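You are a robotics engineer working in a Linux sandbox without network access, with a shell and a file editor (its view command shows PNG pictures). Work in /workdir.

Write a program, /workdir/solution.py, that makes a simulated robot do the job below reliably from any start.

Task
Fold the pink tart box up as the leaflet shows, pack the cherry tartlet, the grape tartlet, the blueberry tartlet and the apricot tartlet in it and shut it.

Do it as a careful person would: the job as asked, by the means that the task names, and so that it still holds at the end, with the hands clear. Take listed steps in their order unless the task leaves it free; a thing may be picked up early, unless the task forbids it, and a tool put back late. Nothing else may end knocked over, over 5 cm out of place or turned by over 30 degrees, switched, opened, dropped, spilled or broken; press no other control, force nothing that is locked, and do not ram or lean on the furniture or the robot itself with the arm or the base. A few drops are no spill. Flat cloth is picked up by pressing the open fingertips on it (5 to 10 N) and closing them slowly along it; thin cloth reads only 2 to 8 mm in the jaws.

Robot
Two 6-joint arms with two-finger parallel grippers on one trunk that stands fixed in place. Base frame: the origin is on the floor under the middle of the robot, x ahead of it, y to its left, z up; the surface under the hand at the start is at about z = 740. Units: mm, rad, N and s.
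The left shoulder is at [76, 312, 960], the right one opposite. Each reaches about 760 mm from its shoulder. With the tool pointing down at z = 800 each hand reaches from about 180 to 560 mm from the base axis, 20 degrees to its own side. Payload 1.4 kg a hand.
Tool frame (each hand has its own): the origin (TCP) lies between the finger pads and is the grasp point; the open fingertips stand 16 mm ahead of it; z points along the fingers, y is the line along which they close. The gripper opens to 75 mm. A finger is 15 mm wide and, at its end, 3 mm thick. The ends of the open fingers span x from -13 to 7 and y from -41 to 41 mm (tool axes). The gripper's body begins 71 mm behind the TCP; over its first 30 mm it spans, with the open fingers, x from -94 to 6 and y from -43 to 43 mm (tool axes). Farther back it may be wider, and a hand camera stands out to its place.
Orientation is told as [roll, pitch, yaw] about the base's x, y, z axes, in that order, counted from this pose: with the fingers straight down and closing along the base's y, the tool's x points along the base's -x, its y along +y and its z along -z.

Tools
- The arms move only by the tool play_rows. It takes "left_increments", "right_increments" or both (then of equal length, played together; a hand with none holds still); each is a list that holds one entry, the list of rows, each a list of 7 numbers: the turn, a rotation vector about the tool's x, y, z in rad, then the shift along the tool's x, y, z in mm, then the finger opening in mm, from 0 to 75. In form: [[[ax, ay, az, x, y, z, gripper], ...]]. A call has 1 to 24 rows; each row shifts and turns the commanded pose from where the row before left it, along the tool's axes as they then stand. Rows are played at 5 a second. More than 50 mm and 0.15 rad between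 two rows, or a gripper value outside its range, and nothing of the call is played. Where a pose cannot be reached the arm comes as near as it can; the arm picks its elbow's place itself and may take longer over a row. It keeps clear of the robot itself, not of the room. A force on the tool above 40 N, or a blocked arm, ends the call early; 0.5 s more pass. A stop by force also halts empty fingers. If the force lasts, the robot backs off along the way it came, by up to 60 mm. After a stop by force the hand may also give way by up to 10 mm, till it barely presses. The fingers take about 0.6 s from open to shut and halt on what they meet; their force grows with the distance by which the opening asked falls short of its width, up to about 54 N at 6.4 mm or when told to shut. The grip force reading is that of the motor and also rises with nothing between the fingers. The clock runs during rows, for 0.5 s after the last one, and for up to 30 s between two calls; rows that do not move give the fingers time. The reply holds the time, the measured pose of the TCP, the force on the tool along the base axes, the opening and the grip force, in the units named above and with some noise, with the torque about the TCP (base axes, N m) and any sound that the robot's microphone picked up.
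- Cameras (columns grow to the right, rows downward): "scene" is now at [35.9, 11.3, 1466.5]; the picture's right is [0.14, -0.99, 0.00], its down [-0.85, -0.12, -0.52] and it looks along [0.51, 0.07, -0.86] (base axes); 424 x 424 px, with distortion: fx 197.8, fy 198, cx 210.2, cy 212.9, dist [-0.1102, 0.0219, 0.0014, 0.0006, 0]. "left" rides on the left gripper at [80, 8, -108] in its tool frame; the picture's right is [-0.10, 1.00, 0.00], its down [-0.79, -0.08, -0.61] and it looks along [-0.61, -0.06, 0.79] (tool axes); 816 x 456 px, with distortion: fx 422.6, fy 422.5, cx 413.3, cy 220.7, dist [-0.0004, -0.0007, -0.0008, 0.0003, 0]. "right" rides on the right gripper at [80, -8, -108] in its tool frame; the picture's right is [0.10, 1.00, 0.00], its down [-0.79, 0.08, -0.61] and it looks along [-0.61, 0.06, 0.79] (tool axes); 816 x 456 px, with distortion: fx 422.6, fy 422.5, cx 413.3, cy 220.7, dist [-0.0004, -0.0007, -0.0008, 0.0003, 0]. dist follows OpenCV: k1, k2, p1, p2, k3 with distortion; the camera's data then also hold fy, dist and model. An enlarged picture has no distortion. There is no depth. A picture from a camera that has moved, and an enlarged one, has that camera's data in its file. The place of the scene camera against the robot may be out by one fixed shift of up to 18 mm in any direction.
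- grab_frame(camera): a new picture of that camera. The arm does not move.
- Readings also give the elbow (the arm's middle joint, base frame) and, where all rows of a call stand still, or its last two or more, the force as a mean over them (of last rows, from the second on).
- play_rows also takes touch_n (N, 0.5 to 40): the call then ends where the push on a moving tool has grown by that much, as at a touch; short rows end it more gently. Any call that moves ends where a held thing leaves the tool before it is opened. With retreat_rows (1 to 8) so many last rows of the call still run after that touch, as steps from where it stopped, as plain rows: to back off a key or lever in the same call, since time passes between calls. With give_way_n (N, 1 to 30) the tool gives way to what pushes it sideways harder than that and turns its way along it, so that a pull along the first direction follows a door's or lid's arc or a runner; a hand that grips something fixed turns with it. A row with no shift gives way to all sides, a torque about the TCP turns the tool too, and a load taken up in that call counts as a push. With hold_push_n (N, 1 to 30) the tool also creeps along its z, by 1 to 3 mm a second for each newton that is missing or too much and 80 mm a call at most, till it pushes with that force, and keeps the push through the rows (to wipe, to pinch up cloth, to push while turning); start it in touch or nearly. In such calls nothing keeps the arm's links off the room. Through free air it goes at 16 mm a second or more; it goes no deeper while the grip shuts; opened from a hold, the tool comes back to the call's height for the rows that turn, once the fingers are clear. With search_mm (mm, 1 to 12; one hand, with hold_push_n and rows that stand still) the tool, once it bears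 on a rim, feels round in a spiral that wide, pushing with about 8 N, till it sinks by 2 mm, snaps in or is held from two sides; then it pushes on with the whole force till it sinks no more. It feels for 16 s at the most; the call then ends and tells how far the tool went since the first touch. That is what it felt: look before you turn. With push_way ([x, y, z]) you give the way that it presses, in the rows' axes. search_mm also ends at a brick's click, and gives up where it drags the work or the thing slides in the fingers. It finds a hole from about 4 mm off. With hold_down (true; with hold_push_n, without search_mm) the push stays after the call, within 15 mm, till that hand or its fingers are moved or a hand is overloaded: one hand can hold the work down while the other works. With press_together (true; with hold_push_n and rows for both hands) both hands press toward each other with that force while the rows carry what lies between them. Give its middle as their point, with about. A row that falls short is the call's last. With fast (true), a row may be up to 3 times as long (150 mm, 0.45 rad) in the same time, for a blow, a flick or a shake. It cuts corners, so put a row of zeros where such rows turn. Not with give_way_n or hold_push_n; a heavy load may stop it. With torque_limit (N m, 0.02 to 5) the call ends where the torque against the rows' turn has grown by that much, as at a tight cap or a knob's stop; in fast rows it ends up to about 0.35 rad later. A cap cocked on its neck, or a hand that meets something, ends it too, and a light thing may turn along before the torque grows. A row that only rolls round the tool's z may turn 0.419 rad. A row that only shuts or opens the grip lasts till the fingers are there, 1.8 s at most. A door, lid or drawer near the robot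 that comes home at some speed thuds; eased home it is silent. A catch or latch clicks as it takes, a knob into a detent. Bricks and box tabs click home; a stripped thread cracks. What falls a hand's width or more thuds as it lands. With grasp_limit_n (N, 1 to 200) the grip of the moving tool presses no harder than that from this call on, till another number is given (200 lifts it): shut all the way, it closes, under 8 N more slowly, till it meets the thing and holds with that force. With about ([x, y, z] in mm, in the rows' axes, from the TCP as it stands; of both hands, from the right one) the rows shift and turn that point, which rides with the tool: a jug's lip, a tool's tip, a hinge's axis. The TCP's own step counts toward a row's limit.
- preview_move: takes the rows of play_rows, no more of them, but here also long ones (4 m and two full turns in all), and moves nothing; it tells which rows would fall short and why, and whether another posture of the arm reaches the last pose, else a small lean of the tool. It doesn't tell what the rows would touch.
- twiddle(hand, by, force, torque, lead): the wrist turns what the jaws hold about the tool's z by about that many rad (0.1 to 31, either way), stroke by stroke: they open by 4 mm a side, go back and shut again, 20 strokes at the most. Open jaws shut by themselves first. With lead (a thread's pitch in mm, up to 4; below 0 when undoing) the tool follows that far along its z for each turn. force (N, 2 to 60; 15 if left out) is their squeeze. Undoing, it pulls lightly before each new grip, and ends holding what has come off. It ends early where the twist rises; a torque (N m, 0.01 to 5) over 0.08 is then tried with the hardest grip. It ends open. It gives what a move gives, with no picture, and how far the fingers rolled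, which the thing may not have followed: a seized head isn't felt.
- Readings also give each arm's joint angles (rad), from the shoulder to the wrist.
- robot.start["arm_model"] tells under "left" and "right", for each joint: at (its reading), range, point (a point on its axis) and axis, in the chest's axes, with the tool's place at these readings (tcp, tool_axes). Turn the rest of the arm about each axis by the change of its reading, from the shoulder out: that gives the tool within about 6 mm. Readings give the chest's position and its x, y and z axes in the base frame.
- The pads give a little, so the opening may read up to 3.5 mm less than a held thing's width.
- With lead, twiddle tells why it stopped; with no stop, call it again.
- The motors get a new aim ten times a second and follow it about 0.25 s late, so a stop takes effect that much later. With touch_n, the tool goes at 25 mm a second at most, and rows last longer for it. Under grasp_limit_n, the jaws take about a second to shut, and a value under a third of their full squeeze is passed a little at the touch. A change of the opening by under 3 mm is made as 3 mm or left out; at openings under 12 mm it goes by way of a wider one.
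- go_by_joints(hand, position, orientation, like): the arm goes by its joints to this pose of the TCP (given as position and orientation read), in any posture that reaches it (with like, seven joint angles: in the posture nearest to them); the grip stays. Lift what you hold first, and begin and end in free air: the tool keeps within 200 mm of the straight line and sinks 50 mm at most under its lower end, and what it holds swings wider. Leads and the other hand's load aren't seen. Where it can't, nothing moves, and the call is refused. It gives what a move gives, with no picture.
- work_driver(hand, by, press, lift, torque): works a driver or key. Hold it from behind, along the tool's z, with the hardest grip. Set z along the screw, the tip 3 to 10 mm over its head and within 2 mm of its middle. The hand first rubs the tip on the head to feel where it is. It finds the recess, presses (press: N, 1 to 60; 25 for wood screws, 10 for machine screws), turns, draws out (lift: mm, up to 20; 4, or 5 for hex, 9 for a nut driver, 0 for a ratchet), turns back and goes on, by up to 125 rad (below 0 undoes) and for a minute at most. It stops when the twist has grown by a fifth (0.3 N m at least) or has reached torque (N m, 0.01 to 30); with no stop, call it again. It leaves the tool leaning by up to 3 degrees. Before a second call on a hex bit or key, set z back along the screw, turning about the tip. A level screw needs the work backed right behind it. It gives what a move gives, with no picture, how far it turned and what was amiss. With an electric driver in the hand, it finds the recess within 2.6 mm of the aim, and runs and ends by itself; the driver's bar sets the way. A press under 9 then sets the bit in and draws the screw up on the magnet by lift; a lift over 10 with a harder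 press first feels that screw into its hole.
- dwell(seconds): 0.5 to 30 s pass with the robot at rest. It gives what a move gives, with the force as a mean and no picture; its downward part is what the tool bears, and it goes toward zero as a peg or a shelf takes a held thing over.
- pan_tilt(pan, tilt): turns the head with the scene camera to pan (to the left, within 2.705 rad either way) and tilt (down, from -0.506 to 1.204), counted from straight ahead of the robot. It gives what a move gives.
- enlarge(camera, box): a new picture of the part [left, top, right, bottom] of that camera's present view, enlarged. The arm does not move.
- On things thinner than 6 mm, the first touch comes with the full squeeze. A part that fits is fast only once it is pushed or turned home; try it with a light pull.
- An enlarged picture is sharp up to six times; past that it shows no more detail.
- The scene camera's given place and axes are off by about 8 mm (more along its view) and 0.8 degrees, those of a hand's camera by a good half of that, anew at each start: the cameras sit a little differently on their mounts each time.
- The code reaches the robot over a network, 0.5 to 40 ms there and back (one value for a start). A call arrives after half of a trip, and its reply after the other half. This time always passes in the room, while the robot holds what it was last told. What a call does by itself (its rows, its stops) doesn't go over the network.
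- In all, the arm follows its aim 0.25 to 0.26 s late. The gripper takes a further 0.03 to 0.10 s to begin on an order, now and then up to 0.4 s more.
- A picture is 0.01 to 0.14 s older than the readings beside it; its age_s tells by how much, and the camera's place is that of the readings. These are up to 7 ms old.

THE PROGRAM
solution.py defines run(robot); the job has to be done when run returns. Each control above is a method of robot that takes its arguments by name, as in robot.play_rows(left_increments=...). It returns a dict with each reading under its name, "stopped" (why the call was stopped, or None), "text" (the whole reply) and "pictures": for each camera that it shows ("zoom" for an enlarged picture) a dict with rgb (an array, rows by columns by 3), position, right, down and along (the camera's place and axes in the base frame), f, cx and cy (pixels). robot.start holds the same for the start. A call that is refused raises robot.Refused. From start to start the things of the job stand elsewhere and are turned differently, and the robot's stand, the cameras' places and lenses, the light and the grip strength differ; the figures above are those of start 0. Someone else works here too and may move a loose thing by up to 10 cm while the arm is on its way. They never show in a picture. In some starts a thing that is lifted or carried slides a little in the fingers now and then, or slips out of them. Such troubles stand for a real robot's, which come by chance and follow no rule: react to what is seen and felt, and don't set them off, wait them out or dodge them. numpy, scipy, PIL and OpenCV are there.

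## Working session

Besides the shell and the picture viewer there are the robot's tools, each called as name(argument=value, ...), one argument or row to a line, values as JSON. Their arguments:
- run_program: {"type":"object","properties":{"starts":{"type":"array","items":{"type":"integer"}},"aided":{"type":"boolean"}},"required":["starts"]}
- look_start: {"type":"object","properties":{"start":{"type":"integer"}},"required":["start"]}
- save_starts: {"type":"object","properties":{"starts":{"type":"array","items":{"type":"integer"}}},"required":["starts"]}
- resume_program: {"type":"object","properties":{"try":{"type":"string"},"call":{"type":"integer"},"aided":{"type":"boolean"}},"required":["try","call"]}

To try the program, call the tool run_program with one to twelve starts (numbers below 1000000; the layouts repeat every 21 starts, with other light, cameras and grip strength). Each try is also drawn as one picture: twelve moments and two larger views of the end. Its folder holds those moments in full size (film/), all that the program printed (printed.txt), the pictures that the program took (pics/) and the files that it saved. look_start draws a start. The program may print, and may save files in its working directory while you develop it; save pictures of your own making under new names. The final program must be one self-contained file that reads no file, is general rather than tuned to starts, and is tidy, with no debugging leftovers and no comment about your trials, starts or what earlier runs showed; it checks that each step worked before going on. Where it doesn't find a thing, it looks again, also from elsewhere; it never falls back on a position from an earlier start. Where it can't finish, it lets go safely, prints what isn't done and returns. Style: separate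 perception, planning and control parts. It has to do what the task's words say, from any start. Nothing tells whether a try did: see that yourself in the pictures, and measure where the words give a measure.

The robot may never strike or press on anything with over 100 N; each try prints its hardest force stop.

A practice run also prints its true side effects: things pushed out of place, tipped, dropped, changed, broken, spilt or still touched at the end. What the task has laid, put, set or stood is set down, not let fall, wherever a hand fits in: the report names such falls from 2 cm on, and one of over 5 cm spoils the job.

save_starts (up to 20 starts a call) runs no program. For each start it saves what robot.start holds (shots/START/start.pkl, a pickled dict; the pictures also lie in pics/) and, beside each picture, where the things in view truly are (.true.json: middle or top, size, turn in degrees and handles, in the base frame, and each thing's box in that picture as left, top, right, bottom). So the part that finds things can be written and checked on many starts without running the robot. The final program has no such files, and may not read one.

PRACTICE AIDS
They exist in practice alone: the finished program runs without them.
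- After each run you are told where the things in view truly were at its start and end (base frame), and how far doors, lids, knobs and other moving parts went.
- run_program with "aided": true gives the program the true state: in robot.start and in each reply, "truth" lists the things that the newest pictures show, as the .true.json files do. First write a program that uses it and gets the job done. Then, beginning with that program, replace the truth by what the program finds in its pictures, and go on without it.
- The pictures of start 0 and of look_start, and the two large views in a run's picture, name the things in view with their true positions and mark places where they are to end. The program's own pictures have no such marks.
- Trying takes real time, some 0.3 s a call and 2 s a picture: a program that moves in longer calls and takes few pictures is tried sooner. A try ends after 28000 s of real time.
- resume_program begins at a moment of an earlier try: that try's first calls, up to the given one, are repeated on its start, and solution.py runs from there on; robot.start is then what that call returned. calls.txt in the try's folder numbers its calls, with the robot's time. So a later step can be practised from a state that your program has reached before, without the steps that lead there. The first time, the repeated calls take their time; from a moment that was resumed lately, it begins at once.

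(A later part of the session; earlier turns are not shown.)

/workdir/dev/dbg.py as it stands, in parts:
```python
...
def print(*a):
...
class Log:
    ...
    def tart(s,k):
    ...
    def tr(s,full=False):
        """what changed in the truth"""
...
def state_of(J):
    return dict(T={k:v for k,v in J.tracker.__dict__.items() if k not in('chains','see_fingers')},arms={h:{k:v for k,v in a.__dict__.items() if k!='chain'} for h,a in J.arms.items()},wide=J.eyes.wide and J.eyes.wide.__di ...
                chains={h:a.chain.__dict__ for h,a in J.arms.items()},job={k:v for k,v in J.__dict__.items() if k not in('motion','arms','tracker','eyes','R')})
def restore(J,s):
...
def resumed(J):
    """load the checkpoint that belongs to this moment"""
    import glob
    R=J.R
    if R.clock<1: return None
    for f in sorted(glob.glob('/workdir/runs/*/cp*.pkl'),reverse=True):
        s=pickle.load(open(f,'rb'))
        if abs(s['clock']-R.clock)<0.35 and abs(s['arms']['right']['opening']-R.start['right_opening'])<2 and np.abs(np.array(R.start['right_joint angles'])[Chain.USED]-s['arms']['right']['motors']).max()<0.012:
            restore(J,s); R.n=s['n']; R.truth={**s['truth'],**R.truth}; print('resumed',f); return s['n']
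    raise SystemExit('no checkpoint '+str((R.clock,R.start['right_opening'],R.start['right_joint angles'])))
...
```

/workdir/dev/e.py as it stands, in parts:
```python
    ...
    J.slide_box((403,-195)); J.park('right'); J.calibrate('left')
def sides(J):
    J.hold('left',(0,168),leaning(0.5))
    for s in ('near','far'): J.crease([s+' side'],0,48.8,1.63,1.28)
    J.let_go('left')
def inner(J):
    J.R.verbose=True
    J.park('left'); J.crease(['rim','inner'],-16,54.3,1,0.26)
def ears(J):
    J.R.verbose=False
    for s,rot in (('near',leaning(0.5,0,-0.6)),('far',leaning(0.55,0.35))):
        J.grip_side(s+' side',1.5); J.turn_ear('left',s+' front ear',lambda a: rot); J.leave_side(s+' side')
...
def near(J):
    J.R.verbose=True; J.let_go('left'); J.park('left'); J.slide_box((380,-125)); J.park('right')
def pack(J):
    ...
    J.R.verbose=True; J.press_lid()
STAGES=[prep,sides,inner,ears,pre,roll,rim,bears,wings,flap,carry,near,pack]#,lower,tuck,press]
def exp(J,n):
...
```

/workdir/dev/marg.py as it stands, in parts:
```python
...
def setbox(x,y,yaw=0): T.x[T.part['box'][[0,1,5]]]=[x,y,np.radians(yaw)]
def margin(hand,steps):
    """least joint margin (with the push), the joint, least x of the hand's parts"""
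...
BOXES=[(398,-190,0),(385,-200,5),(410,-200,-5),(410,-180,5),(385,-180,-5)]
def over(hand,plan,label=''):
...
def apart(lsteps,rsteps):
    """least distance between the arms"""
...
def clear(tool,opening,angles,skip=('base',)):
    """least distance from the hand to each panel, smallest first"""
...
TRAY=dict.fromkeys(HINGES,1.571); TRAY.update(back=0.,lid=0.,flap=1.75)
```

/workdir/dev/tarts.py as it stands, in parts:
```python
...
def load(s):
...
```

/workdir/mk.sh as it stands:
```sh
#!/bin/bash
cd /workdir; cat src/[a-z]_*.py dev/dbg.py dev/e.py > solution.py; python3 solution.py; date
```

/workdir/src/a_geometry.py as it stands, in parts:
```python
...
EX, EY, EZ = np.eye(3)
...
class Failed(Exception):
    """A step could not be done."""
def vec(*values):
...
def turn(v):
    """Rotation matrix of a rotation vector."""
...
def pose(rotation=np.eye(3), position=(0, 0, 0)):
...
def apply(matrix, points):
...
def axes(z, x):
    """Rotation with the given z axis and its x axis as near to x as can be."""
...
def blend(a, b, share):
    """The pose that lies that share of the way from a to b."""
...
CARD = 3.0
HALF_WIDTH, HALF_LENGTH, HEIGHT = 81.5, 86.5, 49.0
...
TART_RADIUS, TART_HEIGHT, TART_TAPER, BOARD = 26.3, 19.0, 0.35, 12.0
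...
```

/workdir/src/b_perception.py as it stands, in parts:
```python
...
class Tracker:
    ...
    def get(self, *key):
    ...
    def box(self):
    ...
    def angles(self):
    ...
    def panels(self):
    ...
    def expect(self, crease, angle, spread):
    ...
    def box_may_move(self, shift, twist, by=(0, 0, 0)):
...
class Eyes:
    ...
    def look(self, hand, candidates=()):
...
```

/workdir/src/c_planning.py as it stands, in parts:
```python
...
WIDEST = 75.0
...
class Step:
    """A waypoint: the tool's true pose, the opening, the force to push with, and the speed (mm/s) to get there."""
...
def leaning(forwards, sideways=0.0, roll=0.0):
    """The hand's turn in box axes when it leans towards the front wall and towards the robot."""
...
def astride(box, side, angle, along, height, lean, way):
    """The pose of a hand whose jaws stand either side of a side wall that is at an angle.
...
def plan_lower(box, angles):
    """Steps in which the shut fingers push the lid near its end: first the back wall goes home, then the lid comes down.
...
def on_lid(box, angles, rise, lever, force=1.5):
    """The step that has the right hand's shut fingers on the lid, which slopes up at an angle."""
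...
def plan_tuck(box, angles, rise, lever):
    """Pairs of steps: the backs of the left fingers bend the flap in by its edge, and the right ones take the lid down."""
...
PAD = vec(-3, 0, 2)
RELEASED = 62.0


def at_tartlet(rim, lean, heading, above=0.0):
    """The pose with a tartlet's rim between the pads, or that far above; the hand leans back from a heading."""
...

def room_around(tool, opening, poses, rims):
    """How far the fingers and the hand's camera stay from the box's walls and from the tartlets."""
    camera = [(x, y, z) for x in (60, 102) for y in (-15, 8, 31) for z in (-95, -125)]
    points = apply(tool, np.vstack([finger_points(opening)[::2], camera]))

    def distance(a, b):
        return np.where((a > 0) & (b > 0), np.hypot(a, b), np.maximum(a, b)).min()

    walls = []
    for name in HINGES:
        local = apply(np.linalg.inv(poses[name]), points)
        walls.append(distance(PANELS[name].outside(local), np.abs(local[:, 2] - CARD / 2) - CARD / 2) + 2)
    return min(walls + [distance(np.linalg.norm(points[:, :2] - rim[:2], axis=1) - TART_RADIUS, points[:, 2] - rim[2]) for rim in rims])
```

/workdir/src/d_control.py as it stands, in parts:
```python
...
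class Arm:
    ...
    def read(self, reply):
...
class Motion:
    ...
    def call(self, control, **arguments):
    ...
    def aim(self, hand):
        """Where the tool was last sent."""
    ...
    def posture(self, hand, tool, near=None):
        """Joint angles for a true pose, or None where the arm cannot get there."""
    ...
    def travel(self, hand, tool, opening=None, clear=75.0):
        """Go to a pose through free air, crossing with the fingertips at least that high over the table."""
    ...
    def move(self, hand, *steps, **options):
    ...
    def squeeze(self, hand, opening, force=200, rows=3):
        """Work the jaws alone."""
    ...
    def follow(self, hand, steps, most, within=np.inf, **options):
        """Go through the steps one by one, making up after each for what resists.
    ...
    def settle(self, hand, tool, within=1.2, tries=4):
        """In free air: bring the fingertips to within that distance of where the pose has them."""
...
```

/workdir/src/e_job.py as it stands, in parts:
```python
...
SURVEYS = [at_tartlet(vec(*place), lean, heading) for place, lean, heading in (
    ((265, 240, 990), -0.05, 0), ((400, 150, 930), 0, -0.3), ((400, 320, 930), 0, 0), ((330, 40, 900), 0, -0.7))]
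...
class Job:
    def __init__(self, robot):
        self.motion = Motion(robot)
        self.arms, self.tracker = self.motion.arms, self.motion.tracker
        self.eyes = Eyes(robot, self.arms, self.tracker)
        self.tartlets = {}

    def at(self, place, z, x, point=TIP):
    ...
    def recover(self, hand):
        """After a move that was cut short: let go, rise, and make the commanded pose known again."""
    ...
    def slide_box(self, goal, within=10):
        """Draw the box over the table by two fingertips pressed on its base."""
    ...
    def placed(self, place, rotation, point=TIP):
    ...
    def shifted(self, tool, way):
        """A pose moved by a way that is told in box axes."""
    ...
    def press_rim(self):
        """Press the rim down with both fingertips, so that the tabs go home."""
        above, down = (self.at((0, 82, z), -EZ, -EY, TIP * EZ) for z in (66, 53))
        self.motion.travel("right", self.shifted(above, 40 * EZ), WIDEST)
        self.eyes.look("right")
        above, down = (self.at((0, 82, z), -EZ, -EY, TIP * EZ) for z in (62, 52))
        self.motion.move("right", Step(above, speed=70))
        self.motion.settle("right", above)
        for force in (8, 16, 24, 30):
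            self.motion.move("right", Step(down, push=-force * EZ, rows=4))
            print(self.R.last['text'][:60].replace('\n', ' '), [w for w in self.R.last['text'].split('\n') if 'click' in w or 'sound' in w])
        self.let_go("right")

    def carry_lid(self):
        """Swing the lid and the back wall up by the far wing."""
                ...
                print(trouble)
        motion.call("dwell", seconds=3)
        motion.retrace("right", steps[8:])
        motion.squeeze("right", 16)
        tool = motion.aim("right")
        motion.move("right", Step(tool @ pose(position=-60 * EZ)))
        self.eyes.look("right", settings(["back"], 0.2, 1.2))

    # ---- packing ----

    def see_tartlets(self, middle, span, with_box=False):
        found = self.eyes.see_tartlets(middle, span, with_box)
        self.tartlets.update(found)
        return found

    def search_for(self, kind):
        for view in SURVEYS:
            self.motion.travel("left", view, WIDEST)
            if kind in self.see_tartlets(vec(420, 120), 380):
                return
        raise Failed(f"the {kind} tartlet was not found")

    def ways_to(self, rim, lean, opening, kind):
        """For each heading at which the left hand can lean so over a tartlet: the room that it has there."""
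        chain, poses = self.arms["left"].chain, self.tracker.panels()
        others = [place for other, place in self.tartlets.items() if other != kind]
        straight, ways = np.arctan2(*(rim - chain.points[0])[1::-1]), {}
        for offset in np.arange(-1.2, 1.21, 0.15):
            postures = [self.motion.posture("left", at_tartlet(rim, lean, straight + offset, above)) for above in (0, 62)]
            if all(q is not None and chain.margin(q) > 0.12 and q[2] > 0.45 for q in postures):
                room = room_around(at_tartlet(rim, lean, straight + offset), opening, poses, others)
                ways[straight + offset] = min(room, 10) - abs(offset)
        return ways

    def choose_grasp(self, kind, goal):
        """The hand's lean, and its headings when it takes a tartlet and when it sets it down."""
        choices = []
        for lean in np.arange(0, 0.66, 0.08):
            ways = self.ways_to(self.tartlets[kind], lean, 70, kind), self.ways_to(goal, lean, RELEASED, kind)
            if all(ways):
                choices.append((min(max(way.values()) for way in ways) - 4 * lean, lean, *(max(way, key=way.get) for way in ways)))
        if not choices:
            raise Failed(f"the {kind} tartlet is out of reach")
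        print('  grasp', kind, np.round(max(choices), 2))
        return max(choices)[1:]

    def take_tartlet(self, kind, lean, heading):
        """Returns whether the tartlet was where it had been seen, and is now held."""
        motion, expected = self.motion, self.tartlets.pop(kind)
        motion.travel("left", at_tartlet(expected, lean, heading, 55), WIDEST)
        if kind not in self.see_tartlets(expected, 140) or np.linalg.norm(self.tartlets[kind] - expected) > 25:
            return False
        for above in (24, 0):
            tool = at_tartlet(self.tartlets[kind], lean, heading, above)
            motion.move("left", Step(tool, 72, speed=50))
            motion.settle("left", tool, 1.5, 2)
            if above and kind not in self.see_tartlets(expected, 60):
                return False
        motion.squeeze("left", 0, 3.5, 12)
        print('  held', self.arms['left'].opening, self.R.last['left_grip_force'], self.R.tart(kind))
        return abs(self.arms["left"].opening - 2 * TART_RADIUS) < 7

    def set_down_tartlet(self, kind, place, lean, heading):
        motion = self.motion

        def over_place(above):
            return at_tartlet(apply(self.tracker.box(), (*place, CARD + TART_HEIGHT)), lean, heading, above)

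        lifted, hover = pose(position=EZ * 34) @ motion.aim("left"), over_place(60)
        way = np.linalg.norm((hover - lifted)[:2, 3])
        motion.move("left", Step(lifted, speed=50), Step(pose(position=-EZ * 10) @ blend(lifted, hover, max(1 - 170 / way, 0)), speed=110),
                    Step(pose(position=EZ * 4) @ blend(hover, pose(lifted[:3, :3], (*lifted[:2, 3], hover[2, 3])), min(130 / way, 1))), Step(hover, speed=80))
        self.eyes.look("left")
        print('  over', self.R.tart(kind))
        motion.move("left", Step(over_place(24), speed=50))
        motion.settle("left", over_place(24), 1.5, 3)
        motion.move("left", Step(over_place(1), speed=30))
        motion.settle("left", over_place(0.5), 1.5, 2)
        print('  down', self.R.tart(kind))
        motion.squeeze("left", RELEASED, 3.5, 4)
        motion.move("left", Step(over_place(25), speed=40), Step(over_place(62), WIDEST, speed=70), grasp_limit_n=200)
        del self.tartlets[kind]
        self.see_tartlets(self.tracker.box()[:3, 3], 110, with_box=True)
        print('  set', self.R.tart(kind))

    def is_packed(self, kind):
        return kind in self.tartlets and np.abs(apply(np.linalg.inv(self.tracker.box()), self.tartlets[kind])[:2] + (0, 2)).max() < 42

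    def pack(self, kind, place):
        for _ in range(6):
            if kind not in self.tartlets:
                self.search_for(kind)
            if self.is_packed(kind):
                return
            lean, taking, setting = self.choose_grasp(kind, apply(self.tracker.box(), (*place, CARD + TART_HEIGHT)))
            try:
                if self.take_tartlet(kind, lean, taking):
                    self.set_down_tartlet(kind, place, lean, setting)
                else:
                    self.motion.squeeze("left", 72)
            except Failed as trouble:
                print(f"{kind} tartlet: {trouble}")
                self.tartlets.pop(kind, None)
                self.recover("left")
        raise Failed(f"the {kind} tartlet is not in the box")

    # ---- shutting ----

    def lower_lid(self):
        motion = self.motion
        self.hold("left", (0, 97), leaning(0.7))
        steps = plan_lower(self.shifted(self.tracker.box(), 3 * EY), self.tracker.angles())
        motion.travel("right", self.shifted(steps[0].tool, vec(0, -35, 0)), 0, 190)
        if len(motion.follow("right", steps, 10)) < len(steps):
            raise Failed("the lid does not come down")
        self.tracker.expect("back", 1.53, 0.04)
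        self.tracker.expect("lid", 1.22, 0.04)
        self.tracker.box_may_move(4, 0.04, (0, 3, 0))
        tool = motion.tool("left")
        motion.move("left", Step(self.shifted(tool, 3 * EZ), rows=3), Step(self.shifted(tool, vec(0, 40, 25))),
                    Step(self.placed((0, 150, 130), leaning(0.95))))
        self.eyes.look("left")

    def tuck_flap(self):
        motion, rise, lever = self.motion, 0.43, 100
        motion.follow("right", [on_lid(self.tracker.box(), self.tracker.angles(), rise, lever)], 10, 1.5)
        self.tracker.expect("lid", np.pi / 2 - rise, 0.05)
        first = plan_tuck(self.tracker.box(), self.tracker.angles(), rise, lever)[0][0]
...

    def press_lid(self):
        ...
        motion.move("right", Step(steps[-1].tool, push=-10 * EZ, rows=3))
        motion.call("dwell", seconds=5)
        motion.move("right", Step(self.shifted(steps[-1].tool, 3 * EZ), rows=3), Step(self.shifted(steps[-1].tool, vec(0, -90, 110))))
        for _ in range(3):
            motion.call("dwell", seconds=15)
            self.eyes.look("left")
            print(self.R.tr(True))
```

```bash
cd /workdir && cp -r src bak/src_061 && python3 - <<'E'
import re
p='src/e_job.py'; s=open(p).read()
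a=s.index('    # ---- packing ----'); b=s.index('    def tuck_flap')
s=s[:a]+'''    # ---- packing ----

    def see_tartlets(self, middle, span, with_box=False):
        """Look for tartlets with the left hand's camera.  Those in the box are noted in its axes."""
        found = self.eyes.see_tartlets(middle, span, with_box)
        for kind, rim in found.items():
            self.loose.pop(kind, None)
            self.packed.pop(kind, None)
            inside = apply(np.linalg.inv(self.tracker.box()), rim)
            if np.abs(inside[:2]).max() < HALF_WIDTH - 20:
                self.packed[kind] = inside
            else:
                self.loose[kind] = rim
        return found

    def search_for(self, kind):
        for view in (*SURVEYS, viewing(apply(self.tracker.box(), (0, 0, 70)), 0.5, -0.9)):
            self.motion.travel("left", view, WIDEST, 110)
            if kind in self.see_tartlets(vec(420, 100), 400):
                return
        raise Failed(f"the {kind} tartlet was not found")

    def ways_to(self, rim, lean, opening, kind):
        """For each heading at which the left hand can lean so over a tartlet: the room that it has there."""
        chain, poses = self.arms["left"].chain, self.tracker.panels()
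        rims = {**self.loose, **{other: apply(poses["base"], place) for other, place in self.packed.items()}}
        others = [place for other, place in rims.items() if other != kind]
        straight, ways = np.arctan2(*(rim - chain.points[0])[1::-1]), {}
        for offset in np.arange(-1.2, 1.21, 0.15):
            postures = [self.motion.posture("left", at_tartlet(rim, lean, straight + offset, above)) for above in (0, CARRIED)]
            if all(q is not None and chain.margin(q) > 0.12 and q[2] > 0.45 for q in postures):
                room = room_around(at_tartlet(rim, lean, straight + offset), opening, poses, others)
                ways[straight + offset] = min(room, 10) - abs(offset)
        return ways

    def choose_grasp(self, kind, goal):
        """The hand's lean, and its headings when it takes a tartlet and when it sets it down."""
        choices = []
        for lean in np.arange(0, 0.66, 0.08):
            ways = self.ways_to(self.loose[kind], lean, 70, kind), self.ways_to(goal, lean, RELEASED, kind)
            if all(ways):
                choices.append((min(max(way.values()) for way in ways) - 4 * lean, lean, *(max(way, key=way.get) for way in ways)))
        if not choices:
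            raise Failed(f"the {kind} tartlet is out of reach")
        print('  grasp', kind, np.round(max(choices), 2))
        return max(choices)[1:]

    def take_tartlet(self, kind, lean, heading):
        """Returns whether the tartlet was where it had been seen, and is now held."""
        motion, arm, expected = self.motion, self.arms["left"], self.loose.pop(kind)
        motion.travel("left", viewing(expected, lean, heading), WIDEST)
        for above, span, within in ((24, 140, 25), (0, 60, 8)):
            if kind not in self.see_tartlets(expected, span) or np.linalg.norm(self.loose[kind][:2] - expected[:2]) > within:
                return False
            expected = self.loose[kind]
            motion.move("left", Step(at_tartlet(expected, lean, heading, above), 72, speed=50))
            motion.settle("left", at_tartlet(expected, lean, heading, above), 1.5, 2)
        motion.squeeze("left", RELEASED)
        for _ in range(5):
            before = arm.opening
            motion.squeeze("left", 0, GENTLE, 7)
            if before - arm.opening < 0.7:
                break
        print('  held', self.arms['left'].opening, self.R.last['left_grip_force'], self.R.tart(kind))
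        del self.loose[kind]
        return 36 < arm.opening < 53

    def set_down_tartlet(self, kind, place, lean, heading):
        motion = self.motion

        def over_place(above):
            return at_tartlet(apply(self.tracker.box(), (*place, CARD + TART_HEIGHT)), lean, heading, above)

        lifted, hover = pose(position=EZ * 34) @ motion.aim("left"), over_place(CARRIED)
        way = np.linalg.norm((hover - lifted)[:2, 3])
        motion.move("left", Step(lifted, speed=50), Step(pose(position=-EZ * 10) @ blend(lifted, hover, max(1 - 170 / way, 0)), speed=110),
                    Step(pose(position=EZ * 4) @ blend(hover, pose(lifted[:3, :3], (*lifted[:2, 3], hover[2, 3])), min(130 / way, 1))), Step(hover, speed=80))
        self.eyes.look("left")
        print('  over', self.R.tart(kind))
        motion.move("left", Step(over_place(24), speed=50))
        motion.settle("left", over_place(24), 1.5, 3)
        motion.move("left", Step(over_place(1), speed=30))
        motion.settle("left", over_place(0.5), 1.5, 2)
        print('  down', self.R.tart(kind))
        motion.squeeze("left", RELEASED, GENTLE, 4)
        rim = apply(self.tracker.box(), (*place, CARD + TART_HEIGHT))
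        motion.move("left", Step(over_place(25), speed=40), Step(over_place(55), speed=70),
                    Step(viewing(rim + 10 * EZ, lean, heading), WIDEST), grasp_limit_n=200)
        self.see_tartlets(self.tracker.box()[:3, 3], 110, with_box=True)
        print('  set', self.R.tart(kind))

    def pack(self, kind, place):
        for _ in range(6):
            if kind not in self.loose and kind not in self.packed:
                self.search_for(kind)
            if kind in self.packed:
                return
            lean, taking, setting = self.choose_grasp(kind, apply(self.tracker.box(), (*place, CARD + TART_HEIGHT)))
            try:
                if self.take_tartlet(kind, lean, taking):
                    self.set_down_tartlet(kind, place, lean, setting)
                else:
                    self.motion.squeeze("left", 72)
            except Failed as trouble:
                print(f"{kind} tartlet: {trouble}")
                self.loose.pop(kind, None)
                self.recover("left")
        raise Failed(f"the {kind} tartlet is not in the box")

    # ---- shutting ----

    def clamp_box(self):
        """Take the near side wall between the left hand's jaws and press the box onto the table by it."""
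        motion = self.motion

        def tool():
            return astride(self.tracker.box(), "near side", np.pi / 2, 40, 33, 0.9, 1)

        motion.travel("left", self.shifted(tool(), vec(0, 25, 45)), 26)
        self.eyes.look("left")
        motion.move("left", Step(tool(), speed=60))
        motion.settle("left", tool(), 2)
        motion.squeeze("left", 0, 25, 6)
        motion.move("left", Step(tool(), push=-7 * EZ, rows=3))

    def unclamp_box(self):
        motion, tool = self.motion, self.motion.tool("left")
        motion.move("left", Step(tool, rows=3))
        motion.squeeze("left", 20)
        motion.move("left", Step(self.shifted(tool, vec(0, 25, 28))), Step(self.shifted(tool, vec(0, 110, 40))),
                    Step(self.placed((0, 170, 110), leaning(0.95))))

    def lower_lid(self):
        motion = self.motion
        self.clamp_box()
        steps = plan_lower(self.tracker.box(), self.tracker.angles())
        motion.travel("right", self.shifted(steps[0].tool, vec(0, -35, 0)), 0, 190)
        reached = motion.follow("right", steps[:17], 10)
        self.unclamp_box()
        if len(reached + motion.follow("right", steps[len(reached):], 10)) < len(steps):
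            raise Failed("the lid does not come down")
        self.tracker.expect("back", 1.53, 0.04)
        self.tracker.expect("lid", 1.22, 0.04)
        self.tracker.box_may_move(6, 0.04, (0, 3, 0))
        self.eyes.look("left")

'''+s[b:]
s=s.replace("        self.tartlets = {}\n","        self.loose, self.packed = {}, {}\n")
open(p,'w').write(s)
p='src/c_planning.py'; s=open(p).read()
s=s.replace("RELEASED = 62.0\n","RELEASED, CARRIED, GENTLE = 58.0, 65.0, 3.5\n")
s=s.replace('''def room_around(''','''def viewing(rim, lean, heading):
    """The pose above a tartlet from which the hand's camera has it in full view."""
    return at_tartlet(rim - 60 * lean * turn(EZ * heading)[:, 0], lean, heading, 55)


def room_around(''')
open(p,'w').write(s)
p='dev/e.py'; s=open(p).read()
s=s.replace("pack]#,lower,tuck,press]","pack,lower,tuck,press]").replace("J.slide_box((380,-125))","J.slide_box((380,-125),18)")
open(p,'w').write(s)
E
./mk.sh; cat > tmp/m.py <<'E'
exec(open('/workdir/dev/marg.py').read())
BOXES[:]=[(380,-125,0),(365,-140,5),(395,-140,-5),(395,-110,5),(365,-110,-5)]
A=dict(TRAY,back=0.55,lid=0.1,flap=1.0); A['near wing']=A['far wing']=1.6
over('right',lambda: plan_lower(T.box(),A),'lower')
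over('left',lambda: [Step(astride(T.box(),"near side",np.pi/2,40,33,0.9,1),0,-7*EZ)],'clamp')
over('left',lambda: [Step(J.shifted(astride(T.box(),"near side",np.pi/2,40,33,0.9,1),vec(0,110,40)),0),Step(J.placed((0,170,110),leaning(0.95)))],'unclamp')
over('left',lambda: [p[0] for p in plan_tuck(T.box(),A,0.43,100)],'tuckL')
over('right',lambda: [on_lid(T.box(),A,r,100,10) for r in (0.43,0.2,0)],'tuckR')
setbox(380,-125); c=astride(T.box(),"near side",np.pi/2,40,33,0.9,1)
st=np.array([(0.55,0.1),(1.25,0.1),(1.58,0.3),(1.58,0.75),(1.56,1.2)]); S=plan_lower(T.box(),A)
for k in range(13,21):
    b,l=(np.interp(k*0.2,range(5),col) for col in st.T); a=dict(A,back=b,lid=l)
    sk=('base','near side','near front ear','front','rim','inner')
    print(k,round(np.degrees(l)),[clear(J.shifted(c,vec(*w)),20,a,sk) for w in ((0,0,0),(0,25,28),(0,70,35))],apart([Step(c,0)],[S[k]]))
E
python3 tmp/m.py
```

```text
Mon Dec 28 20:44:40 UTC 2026
lower 0.59j3x244 0.46j3x233 0.63j3x234 0.54j3x263 0.71j3x204
clamp 0.85j2x231 0.83j2x207 0.91j4x256 0.82j2x235 0.79j2x226
unclamp 0.62j2x247 0.51j2x212 0.62j4x276 0.56j2x242 0.60j4x246
tuckL 0.97j4x327 1.06j4x298 0.92j4x345 1.00j4x328 0.91j4x316
tuckR 0.81j2x226 0.77j2x215 0.83j2x237 0.93j2x245 0.74j2x207
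13 33 [(18.4, 'flap'), (27.7, 'flap'), (73.2, 'flap')] (59, 0, 8)
14 38 [(2.5, 'flap'), (22.3, 'flap'), (64.8, 'flap')] (53, 0, 8)
15 43 [(-0.7, 'flap'), (18.5, 'flap'), (59.1, 'flap')] (50, 0, 8)
16 48 [(-0.4, 'flap'), (6.1, 'flap'), (46.7, 'flap')] (50, 0, 8)
17 53 [(-1.1, 'flap'), (-1.1, 'flap'), (35.0, 'flap')] (46, 0, 8)
18 58 [(-1.4, 'flap'), (-1.5, 'flap'), (24.2, 'flap')] (42, 0, 8)
19 64 [(-1.4, 'flap'), (-1.3, 'flap'), (14.6, 'flap')] (33, 0, 0)
20 69 [(-1.5, 'lid'), (-1.4, 'flap'), (8.9, 'flap')] (25, 0, 0)
```

```bash
cd /workdir && sed -i 's/motion.follow("right", steps\[:17\], 10)/motion.follow("right", steps[:14], 10)/' src/e_job.py && ./mk.sh && python3 dev/dry.py 12 2>&1 | tail -5 | cut -c1-200; ls runs | tail -3
```

```text
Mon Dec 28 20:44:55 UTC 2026
                               ~~~~^^^^^^^^^^^^^^^^^^^^^^
  File "/workdir/solution.py", line 1893, in mark
    R=J.R; pickle.dump(dict(state_of(J),n=R.n,truth=R.truth,clock=R.clock),open(f'cp{R.n}.pkl','wb')); print(f'== CP {R.n} t={R.clock:.0f} {tag} | {R.tr(True)}')
           ~~~~~~~~~~~^^^^^^^^^^^^^^^^^^^^^^^^^^^^^^^^^^^^^^^^^^^^^^^^^^^^^^^^^^^^^^^^^^^^^^^^^^^^^^^
AttributeError: Can't get local object 'instrument.<locals>.dsd'
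059_start12
060_start12
061_start12
```

resume_program(
  try="061_start12",
  call=599,
  aided=true,
)

```text
start 12: the program crashed; ended at 1017 s after 0 calls; force stops 0; side effects: none; picture: runs/062_start12/film.png
truly, at the start (base frame, mm): pink tart box middle [510.0, -142.0, 742.0], turned 180.0 degrees; cherry tartlet middle [628.0, 162.0, 762.0], turned 96.0 degrees; pink tart box inside top [510.0, -143.0, 743.0], turned 180.0 degrees; grape tartlet middle [619.0, 248.0, 762.0], turned 119.0 degrees; blueberry tartlet middle [528.0, 151.0, 762.0], turned 142.0 degrees; apricot tartlet middle [519.0, 237.0, 762.0], turned 165.0 degrees; pink tart box right side middle [404.0, -141.0, 742.0], turned to -0.0 degrees (shut 90.0, open 0.0); pink tart box right front ear middle [404.0, -29.0, 741.0], turned to 0.0 degrees (shut 90.0, open 0.0); pink tart box right back ear middle [404.0, -252.0, 742.0], turned to -0.0 degrees (shut 90.0, open 0.0); pink tart box front wall middle [510.0, -30.0, 741.0], turned to 0.0 degrees (shut 90.0, open 0.0); pink tart box wall top middle [510.0, -2.0, 741.0], turned to -0.0 degrees (shut 90.0, open 0.0); pink tart box inner wall middle [510.0, 25.0, 741.0], turned to -0.0 degrees (shut 90.0, open 0.0); pink tart box back wall middle [510.0, -253.0, 742.0], turned to -0.0 degrees (shut 90.0, open 0.0); pink tart box right lid wing middle [414.0, -362.0, 741.0], turned to 0.0 degrees (shut 90.0, open 0.0); pink tart box left side middle [616.0, -142.0, 742.0], turned to -0.0 degrees (shut 90.0, open 0.0); pink tart box left front ear middle [616.0, -29.0, 741.0], turned to 0.0 degrees (shut 90.0, open 0.0)
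truly, at the end (base frame, mm): pink tart box middle [368.0, -129.0, 741.0], turned 175.0 degrees; cherry tartlet middle [400.0, -98.0, 753.0], turned 33.0 degrees; pink tart box inside top [368.0, -131.0, 743.0], turned 175.0 degrees; grape tartlet middle [337.0, -98.0, 753.0], turned 129.0 degrees; blueberry tartlet middle [331.0, -172.0, 753.0], turned 54.0 degrees; apricot tartlet middle [401.0, -183.0, 753.0], turned 129.0 degrees; pink tart box lid flap middle [347.0, -399.0, 869.0], turned to 58.4 degrees (shut 90.0, open 0.0); pink tart box right lid wing middle [278.0, -315.0, 826.0], turned to 96.6 degrees (shut 90.0, open 0.0); pink tart box lid middle [352.0, -328.0, 808.0], turned to -1.7 degrees (shut 90.0, open 0.0); pink tart box wall top middle [375.0, -46.0, 790.0], turned to 91.5 degrees (shut 90.0, open 0.0); pink tart box front wall middle [375.0, -43.0, 766.0], turned to 89.4 degrees (shut 90.0, open 0.0); pink tart box left lid wing middle [430.0, -327.0, 826.0], turned to 90.2 degrees (shut 90.0, open 0.0); pink tart box inner wall middle [374.0, -50.0, 766.0], turned to 87.7 degrees (shut 90.0, open 0.0); pastry board middle [580.0, 201.0, 746.0], turned 97.0 degrees; pink tart box right back ear middle [307.0, -210.0, 766.0], turned to 85.3 degrees (shut 90.0, open 0.0); pink tart box back wall middle [360.0, -237.0, 754.0], turned to 31.6 degrees (shut 90.0, open 0.0)
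truly, parts that move: pink tart box right side turns from 90 (shut) to 0 (open) degrees: -0 at the start, -0 to 89.9 on the way, 89.7 at the end; pink tart box right front ear turns from 90 (shut) to 0 (open) degrees: 0 at the start, 0 to 89.6 on the way, 89.6 at the end; pink tart box right back ear turns from 90 (shut) to 0 (open) degrees: -0 at the start, -0 to 85.7 on the way, 85.3 at the end; pink tart box front wall turns from 90 (shut) to 0 (open) degrees: 0 at the start, 0 to 89.4 on the way, 89.4 at the end; pink tart box wall top turns from 90 (shut) to 0 (open) degrees: -0 at the start, -0 to 91.5 on the way, 91.5 at the end; pink tart box inner wall turns from 90 (shut) to 0 (open) degrees: -0 at the start, -0 to 87.7 on the way, 87.7 at the end; pink tart box back wall turns from 90 (shut) to 0 (open) degrees: -0 at the start, -0 to 34.4 on the way, 31.6 at the end; pink tart box right lid wing turns from 90 (shut) to 0 (open) degrees: 0 at the start, 0 to 96.6 on the way, 96.6 at the end
no checkpoint (1016.9, 74.9, [-0.569, -0.182, 0.0, 2.094, 1.154, 1.497, -0.693])
```

```bash
cd /workdir && ls runs/061_start12/cp*; tail -3 runs/061_start12/out.txt | cut -c1-200; tail -4 runs/061_start12/calls.txt | cut -c1-150; python3 - <<'E'
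import pickle,glob
for f in glob.glob('runs/061_start12/cp*.pkl'):
    s=pickle.load(open(f,'rb')); print(f,s['clock'],s['n'],s['arms']['right']['motors'].round(3),s['arms']['right']['opening'],s['job'].get('stage'))
E
```

```text
runs/061_start12/cp481.pkl
runs/061_start12/cp599.pkl
  tarts#599 a[ 405 -171  763]e[ 1 11  1]
== CP 599 t=1016 pack | (371,-141,1)y-5 NBE=85 front=89 rim=92 inner=88 back=32 lid=-2 flap=58 NW=97 FW=90 
END 599 1016.0 (371,-141,1)y-5 NBE=85 front=89 rim=92 inner=88 back=32 lid=-2 flap=58 NW=97 FW=90 
596 1013.5 s play_rows
597 1013.6 s grab_frame
598 1016.0 s play_rows
599 1016.0 s grab_frame
runs/061_start12/cp599.pkl 1016.0 599 [-0.569 -0.18   2.094  1.155  1.497 -0.693] 74.9 13
runs/061_start12/cp481.pkl 830.9 481 [-0.56  -0.172  2.087  1.146  1.508 -0.677] 74.9 12
```

```bash
cd /workdir && sed -i "s/abs(s\['clock'\]-R.clock)<0.35/abs(s['clock']-R.clock)<1.5/; s/if k not in('motion','arms','tracker','eyes','R')})/if k not in('motion','arms','tracker','eyes','R') and not callable(v)})/" dev/dbg.py && ./mk.sh && python3 dev/dry.py 12 2>&1 | tail -3 | cut -c1-200
```

```text
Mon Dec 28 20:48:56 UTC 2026
12 ok 865 s
```

resume_program(
  try="061_start12",
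  call=599,
  aided=true,
)

```text
start 12: the program ran to its end; ended at 1157 s after 94 calls; force stops 0; side effects: none; picture: runs/063_start12/film.png
truly, at the start (base frame, mm): pink tart box middle [510.0, -142.0, 742.0], turned 180.0 degrees; cherry tartlet middle [628.0, 162.0, 762.0], turned 96.0 degrees; pink tart box inside top [510.0, -143.0, 743.0], turned 180.0 degrees; grape tartlet middle [619.0, 248.0, 762.0], turned 119.0 degrees; blueberry tartlet middle [528.0, 151.0, 762.0], turned 142.0 degrees; apricot tartlet middle [519.0, 237.0, 762.0], turned 165.0 degrees; pink tart box right side middle [404.0, -141.0, 742.0], turned to -0.0 degrees (shut 90.0, open 0.0); pink tart box right front ear middle [404.0, -29.0, 741.0], turned to 0.0 degrees (shut 90.0, open 0.0); pink tart box right back ear middle [404.0, -252.0, 742.0], turned to -0.0 degrees (shut 90.0, open 0.0); pink tart box front wall middle [510.0, -30.0, 741.0], turned to 0.0 degrees (shut 90.0, open 0.0); pink tart box wall top middle [510.0, -2.0, 741.0], turned to -0.0 degrees (shut 90.0, open 0.0); pink tart box inner wall middle [510.0, 25.0, 741.0], turned to -0.0 degrees (shut 90.0, open 0.0); pink tart box back wall middle [510.0, -253.0, 742.0], turned to -0.0 degrees (shut 90.0, open 0.0); pink tart box right lid wing middle [414.0, -362.0, 741.0], turned to 0.0 degrees (shut 90.0, open 0.0); pink tart box left side middle [616.0, -142.0, 742.0], turned to -0.0 degrees (shut 90.0, open 0.0); pink tart box left front ear middle [616.0, -29.0, 741.0], turned to 0.0 degrees (shut 90.0, open 0.0)
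truly, at the end (base frame, mm): pink tart box middle [362.0, -134.0, 741.0], turned 175.0 degrees; pink tart box inside top [362.0, -135.0, 743.0], turned 175.0 degrees; pink tart box wall top middle [369.0, -51.0, 790.0], turned to 91.5 degrees (shut 90.0, open 0.0); pink tart box front wall middle [370.0, -47.0, 766.0], turned to 89.4 degrees (shut 90.0, open 0.0); pink tart box inner wall middle [369.0, -54.0, 766.0], turned to 87.6 degrees (shut 90.0, open 0.0); pink tart box lid flap middle [369.0, -59.0, 764.0], turned to 84.9 degrees (shut 90.0, open 0.0); pink tart box lid middle [362.0, -141.0, 787.0], turned to 94.7 degrees (shut 90.0, open 0.0); pink tart box back wall middle [355.0, -221.0, 766.0], turned to 87.6 degrees (shut 90.0, open 0.0); pink tart box left side middle [444.0, -141.0, 766.0], turned to 89.6 degrees (shut 90.0, open 0.0); pink tart box left lid wing middle [439.0, -145.0, 768.0], turned to 89.7 degrees (shut 90.0, open 0.0); pink tart box right side middle [281.0, -127.0, 766.0], turned to 89.7 degrees (shut 90.0, open 0.0); pastry board middle [580.0, 201.0, 746.0], turned 97.0 degrees; box leaflet middle [787.0, -235.0, 873.0], turned -96.0 degrees
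truly, parts that move: pink tart box right side turns from 90 (shut) to 0 (open) degrees: -0 at the start, -0 to 89.8 on the way, 89.7 at the end; pink tart box right front ear turns from 90 (shut) to 0 (open) degrees: 0 at the start, 0 to 0 on the way, 0 at the end; pink tart box right back ear turns from 90 (shut) to 0 (open) degrees: -0 at the start, -0 to 90 on the way, 89.4 at the end; pink tart box front wall turns from 90 (shut) to 0 (open) degrees: 0 at the start, 0 to 89.4 on the way, 89.4 at the end; pink tart box wall top turns from 90 (shut) to 0 (open) degrees: -0 at the start, -0 to 91.7 on the way, 91.5 at the end; pink tart box inner wall turns from 90 (shut) to 0 (open) degrees: -0 at the start, -0 to 87.7 on the way, 87.6 at the end; pink tart box back wall turns from 90 (shut) to 0 (open) degrees: -0 at the start, -0 to 90.5 on the way, 87.6 at the end; pink tart box right lid wing turns from 90 (shut) to 0 (open) degrees: 0 at the start, 0 to 96.6 on the way, 96.2 at the end
```

```bash
cd /workdir && cut -c1-150 runs/063_start12/out.txt | grep -v "^#.*| $" | head -70
```

```text
resumed /workdir/runs/061_start12/cp599.pkl
#600 travel l[-71 67 75][-97 67 76] e[-2 2 -4] F[4 -3 -2] g26/0 | (368,-129,1)y-5 NS=90 FS=89 NBE=85 FBE=84 front=89 rim=92 inner=88 back=32 flap=58 N
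  look#601 l 0.37 34 err(5,-2,0) 
#605 clamp_box l[-79 39 34] e[2 -1 -0] F[2 -2 2] g2/29 | (371,-131,1)y-5 
#606 travel r[-3 -298 96] e[-3 -1 -0] F[0 -0 2] g0/42 | (371,-130,1)y-5 lid=-2 FW=90 
#608 lower_lid r[-1 -242 124] e[-1 1 1] F[-1 -1 -2] g0/42 | lid=-0 
#609 lower_lid r[0 -219 148] e[0 1 1] F[3 -4 -0] g0/42 | NBE=87 lid=1 
#610 lower_lid r[0 -194 167] e[0 -0 1] F[3 -3 -1] g0/42 | back=57 lid=2 
#611 lower_lid r[0 -168 180] e[0 -1 -0] F[4 -3 -0] g0/42 | NBE=88 back=65 
#612 lower_lid r[0 -138 190] e[0 0 0] F[4 -3 -0] g0/42 | back=73 lid=4 
#613 lower_lid r[0 -118 191] e[0 1 0] F[2 -3 0] g0/42 | back=78 lid=5 
#614 lower_lid r[-0 -101 190] e[-0 -0 -0] F[3 -3 1] g0/42 | NBE=89 back=83 
#615 lower_lid r[0 -83 187] e[0 -0 -0] F[4 -2 0] g0/42 | back=88 lid=6 
#616 lower_lid r[-1 -66 182] e[-1 -0 -1] F[3 -2 0] g0/42 | NBE=90 back=90 lid=10 
#617 lower_lid r[-1 -51 173] e[-1 -2 -5] F[0 -2 3] g0/42 | lid=18 
#618 lower_lid r[-0 -39 171] e[-0 -0 -0] F[4 -2 1] g0/42 | lid=23 
#619 lower_lid r[2 -28 166] e[2 1 2] F[0 -1 3] g0/42 | lid=28 
#620 lower_lid r[-1 -21 156] e[-1 1 -0] F[1 -1 3] g0/42 | lid=34 
#623 unclamp_box l[3 164 119][3 176 103] e[3 -0 1] F[-3 0 1] g20/0 | FBE=90 
#624 lower_lid r[-1 -13 145] e[-1 0 -2] F[-4 -1 1] g0/42 | lid=40 
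#625 lower_lid r[-1 -7 138] e[-1 -0 0] F[1 -2 3] g0/42 | lid=44 
#626 lower_lid r[-0 -2 130] e[-0 0 1] F[-0 -2 4] g0/42 | lid=49 
#627 lower_lid r[1 2 120] e[1 0 0] F[-1 -1 2] g0/42 | lid=54 
#628 lower_lid r[0 4 108] e[0 -1 -2] F[-4 -1 2] g0/42 | lid=59 
#629 lower_lid r[0 7 102] e[0 -0 1] F[-0 -1 2] g0/42 | lid=63 
#630 lower_lid r[2 9 92] e[2 0 0] F[-1 -1 4] g0/42 | lid=69 
  look#631 l 0.71 57 err(5,-2,-0) 
== CP 631 t=1057 lower | (371,-130,1)y-5 NS=90 FS=89 front=89 rim=92 inner=88 back=90 lid=69 flap=58 NW=97 FW=90 
#632 tuck_flap r[-0 4 95] e[-0 1 1] F[-0 -1 -2] g0/42 | lid=66 
  look#634 l 0.61 74 err(3,-1,-0) 
#635 follow_both l[-28 106 81][32 105 82] e[2 -1 1] F[-6 4 0] g60/0 r[0 2 92] e[0 -2 -3] F[-4 -2 1] g0/42 | lid=67 
#637 follow_both l[27 108 76][-33 108 77] e[-3 1 -4] F[5 -2 -2] g60/0 r[0 3 95] e[0 -0 1] F[5 0 -1] g0/42 | lid=65 
#639 follow_both l[-28 104 78][32 104 78] e[2 1 4] F[-1 2 2] g60/0 r[-1 4 93] e[-1 0 -1] F[-4 -2 -0] g0/42 | lid=67 flap=60 
#640 follow_both l[-30 104 74][30 104 75] e[0 0 0] F[0 2 2] g60/0 r[-0 2 95] e[-0 -2 0] F[-0 -1 -2] g0/42 | lid=66 
#641 follow_both l[30 100 68][-31 100 68] e[-0 0 -1] F[-5 4 1] g60/0 r[-0 2 96] e[-0 -1 1] F[1 -0 3] g0/42 | flap=68 
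#642 follow_both l[-29 100 59][31 100 59] e[1 5 -5] F[-3 6 -0] g60/0 r[0 3 92] e[0 -1 -3] F[-2 -1 5] g0/42 | (372,-130,1)y-5 lid=67 flap=72 
#643 follow_both l[-30 95 61][31 96 61] e[1 1 -3] F[2 2 -3] g60/0 r[-0 2 95] e[-0 -1 0] F[3 -2 0] g0/42 | back=90 flap=77 
#646 follow_both l[30 93 60][-31 93 60] e[-0 4 0] F[-2 6 -1] g60/0 r[-0 3 94] e[-0 -1 -0] F[-5 -4 6] g0/41 | lid=66 flap=81 
#647 follow_both l[27 88 60][-33 87 61] e[-3 -1 1] F[-5 7 -0] g60/0 r[-0 3 95] e[-0 0 0] F[-2 -5 4] g0/42 | back=90 flap=90 
#648 follow_both l[28 87 60][-33 87 60] e[-2 -2 -0] F[-4 5 -1] g60/0 r[-0 4 95] e[-0 0 0] F[-3 -4 3] g0/42 | flap=91 
#649 follow_both l[-29 89 60][31 89 60] e[1 0 0] F[-3 2 1] g60/0 r[2 4 95] e[2 1 1] F[2 -1 3] g0/42 | (373,-130,1)y-5 flap=88 
#650 follow_both l[-29 82 59][32 82 59] e[1 -1 2] F[-4 6 -0] g60/0 r[3 3 95] e[3 -1 1] F[-0 -1 4] g0/42 | (374,-130,1)y-5 flap=98 
#651 follow_both l[-29 81 58][32 81 59] e[2 -1 1] F[-1 3 0] g60/0 r[2 3 95] e[2 -0 0] F[0 -4 5] g0/42 | flap=99 
#652 follow_both l[-29 82 57][32 82 58] e[2 -1 0] F[-0 1 1] g60/0 r[2 3 94] e[2 0 -0] F[0 -2 4] g0/42 | lid=67 
#653 follow_both l[-30 75 58][31 75 58] e[1 -0 2] F[-4 6 0] g60/0 r[2 3 95] e[2 -0 1] F[4 -2 2] g0/42 | back=90 flap=107 
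#654 tuck_flap r[-1 6 86] e[-1 0 -3] F[1 -4 10] g0/42 | (373,-130,1)y-5 lid=71 
#655 tuck_flap r[-1 5 86] e[-1 -1 -2] F[5 -1 3] g0/42 | (372,-130,1)y-5 lid=72 
#661 tuck_flap r[-6 10 62] e[-6 -0 -15] F[2 -1 2] g0/42 | (370,-134,1)y-4 back=88 lid=88 flap=91 
#662 tuck_flap r[-14 14 65] e[-14 4 -12] F[-0 1 -2] g0/42 | (363,-134,1)y-5 lid=94 flap=85 
reached 4
  look#672 l 0.74 51 err(3,-1,-0) 
== CP 672 t=1092 tuck | (363,-134,1)y-5 NS=90 FS=90 front=89 rim=92 inner=88 back=88 lid=94 flap=85 NW=96 FW=90 
#687 press_lid r[4 -77 168] e[4 -0 4] F[-0 0 -2] g0/42 | (362,-134,1)y-5 
  look#689 l 0.71 48 err(4,-1,0) 
(362,-134,1)y-5 FS=90 NBE=89 FBE=89 front=89 rim=92 inner=88 back=88 lid=95 flap=85 FW=90 
  look#691 l 0.66 45 err(4,-1,0) 
(362,-134,1)y-5 FS=90 NBE=89 FBE=89 front=89 rim=92 inner=88 back=88 lid=95 flap=85 FW=90 
  look#693 l 0.64 45 err(4,-1,0) 
(362,-134,1)y-5 FS=90 NBE=89 FBE=89 front=89 rim=92 inner=88 back=88 lid=95 flap=85 FW=90 
== CP 693 t=1157 press | (362,-134,1)y-5 FS=90 NBE=89 FBE=89 front=89 rim=92 inner=88 back=88 lid=95 flap=85 FW=90 
END 693 1157.4 (362,-134,1)y-5 FS=90 NBE=89 FBE=89 front=89 rim=92 inner=88 back=88 lid=95 flap=85 FW=90 
```

View /workdir/runs/063_start12/film.png

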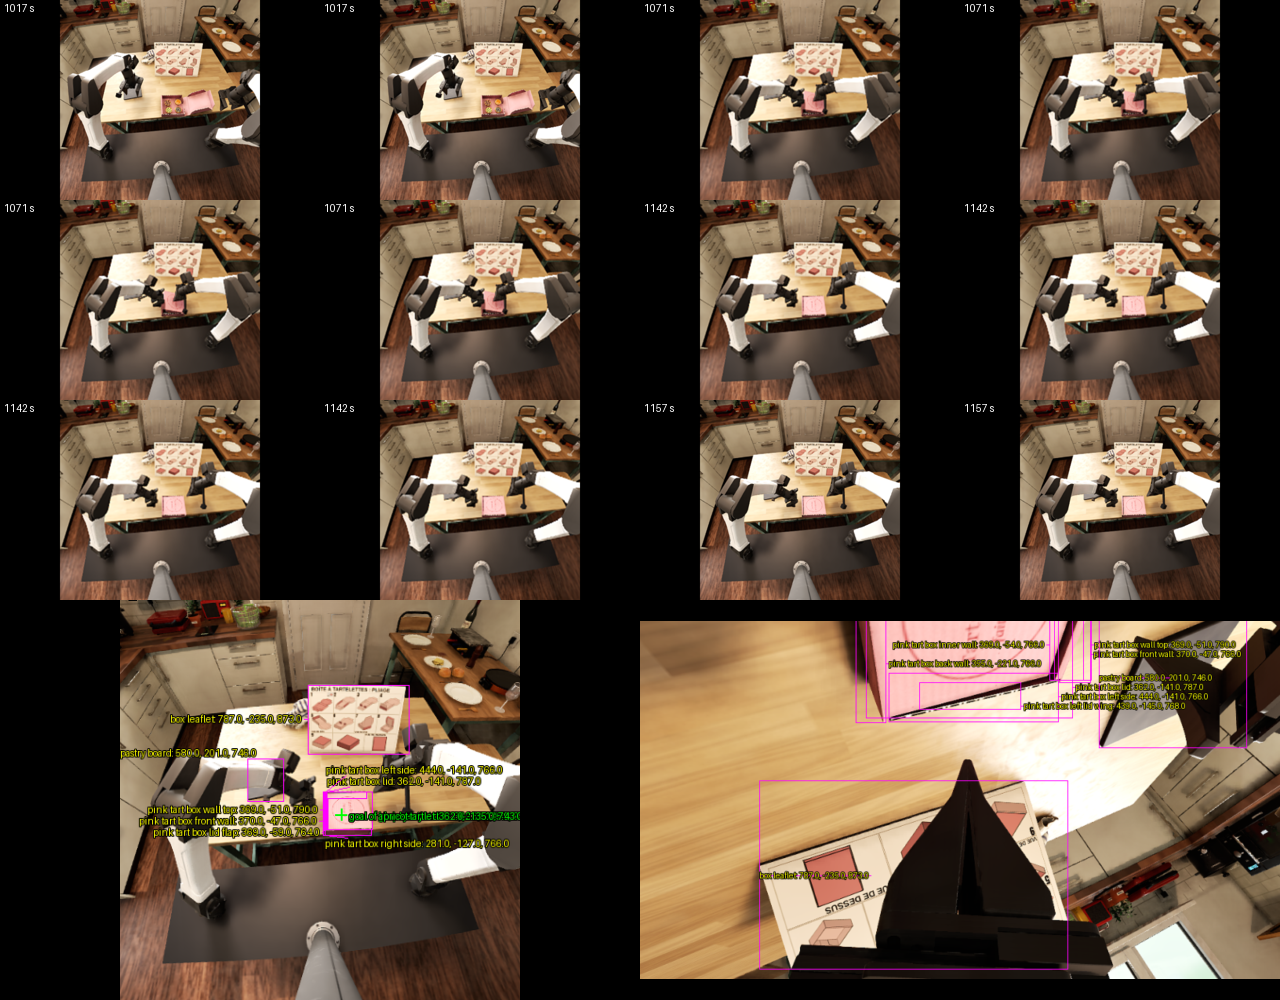

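```bash
cd /workdir && df -h /workdir | tail -1; du -sh runs | tail -1; python3 - <<'E'
p='src/e_job.py'; s=open(p).read()
s=s.replace('''        for _ in range(3):
            motion.call("dwell", seconds=15)
            self.eyes.look("left")
            print(self.R.tr(True))
''','''        motion.call("dwell", seconds=5)
        self.eyes.look("left")
''')
s=s.replace("for force in (8, 16, 24, 30):","for force in (8, 14, 20):")
s=s.replace("""            print(self.R.last['text'][:60].replace('\\n', ' '), [w for w in self.R.last['text'].split('\\n') if 'click' in w or 'sound' in w])\n""","")
open(p,'w').write(s)
p='dev/e.py'; s=open(p).read()
s=s.replace("J.R.verbose=False","J.R.verbose=True").replace("def sides(J):\n","def sides(J):\n    J.R.verbose=True\n")
open(p,'w').write(s)
E
./mk.sh; python3 dev/dry.py 5 2>&1 | tail -1
```

```text
/dev/vda        252G  3.2G   78G   4% /
1.7G	runs
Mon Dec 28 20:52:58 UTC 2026
5 ok 855 s
```

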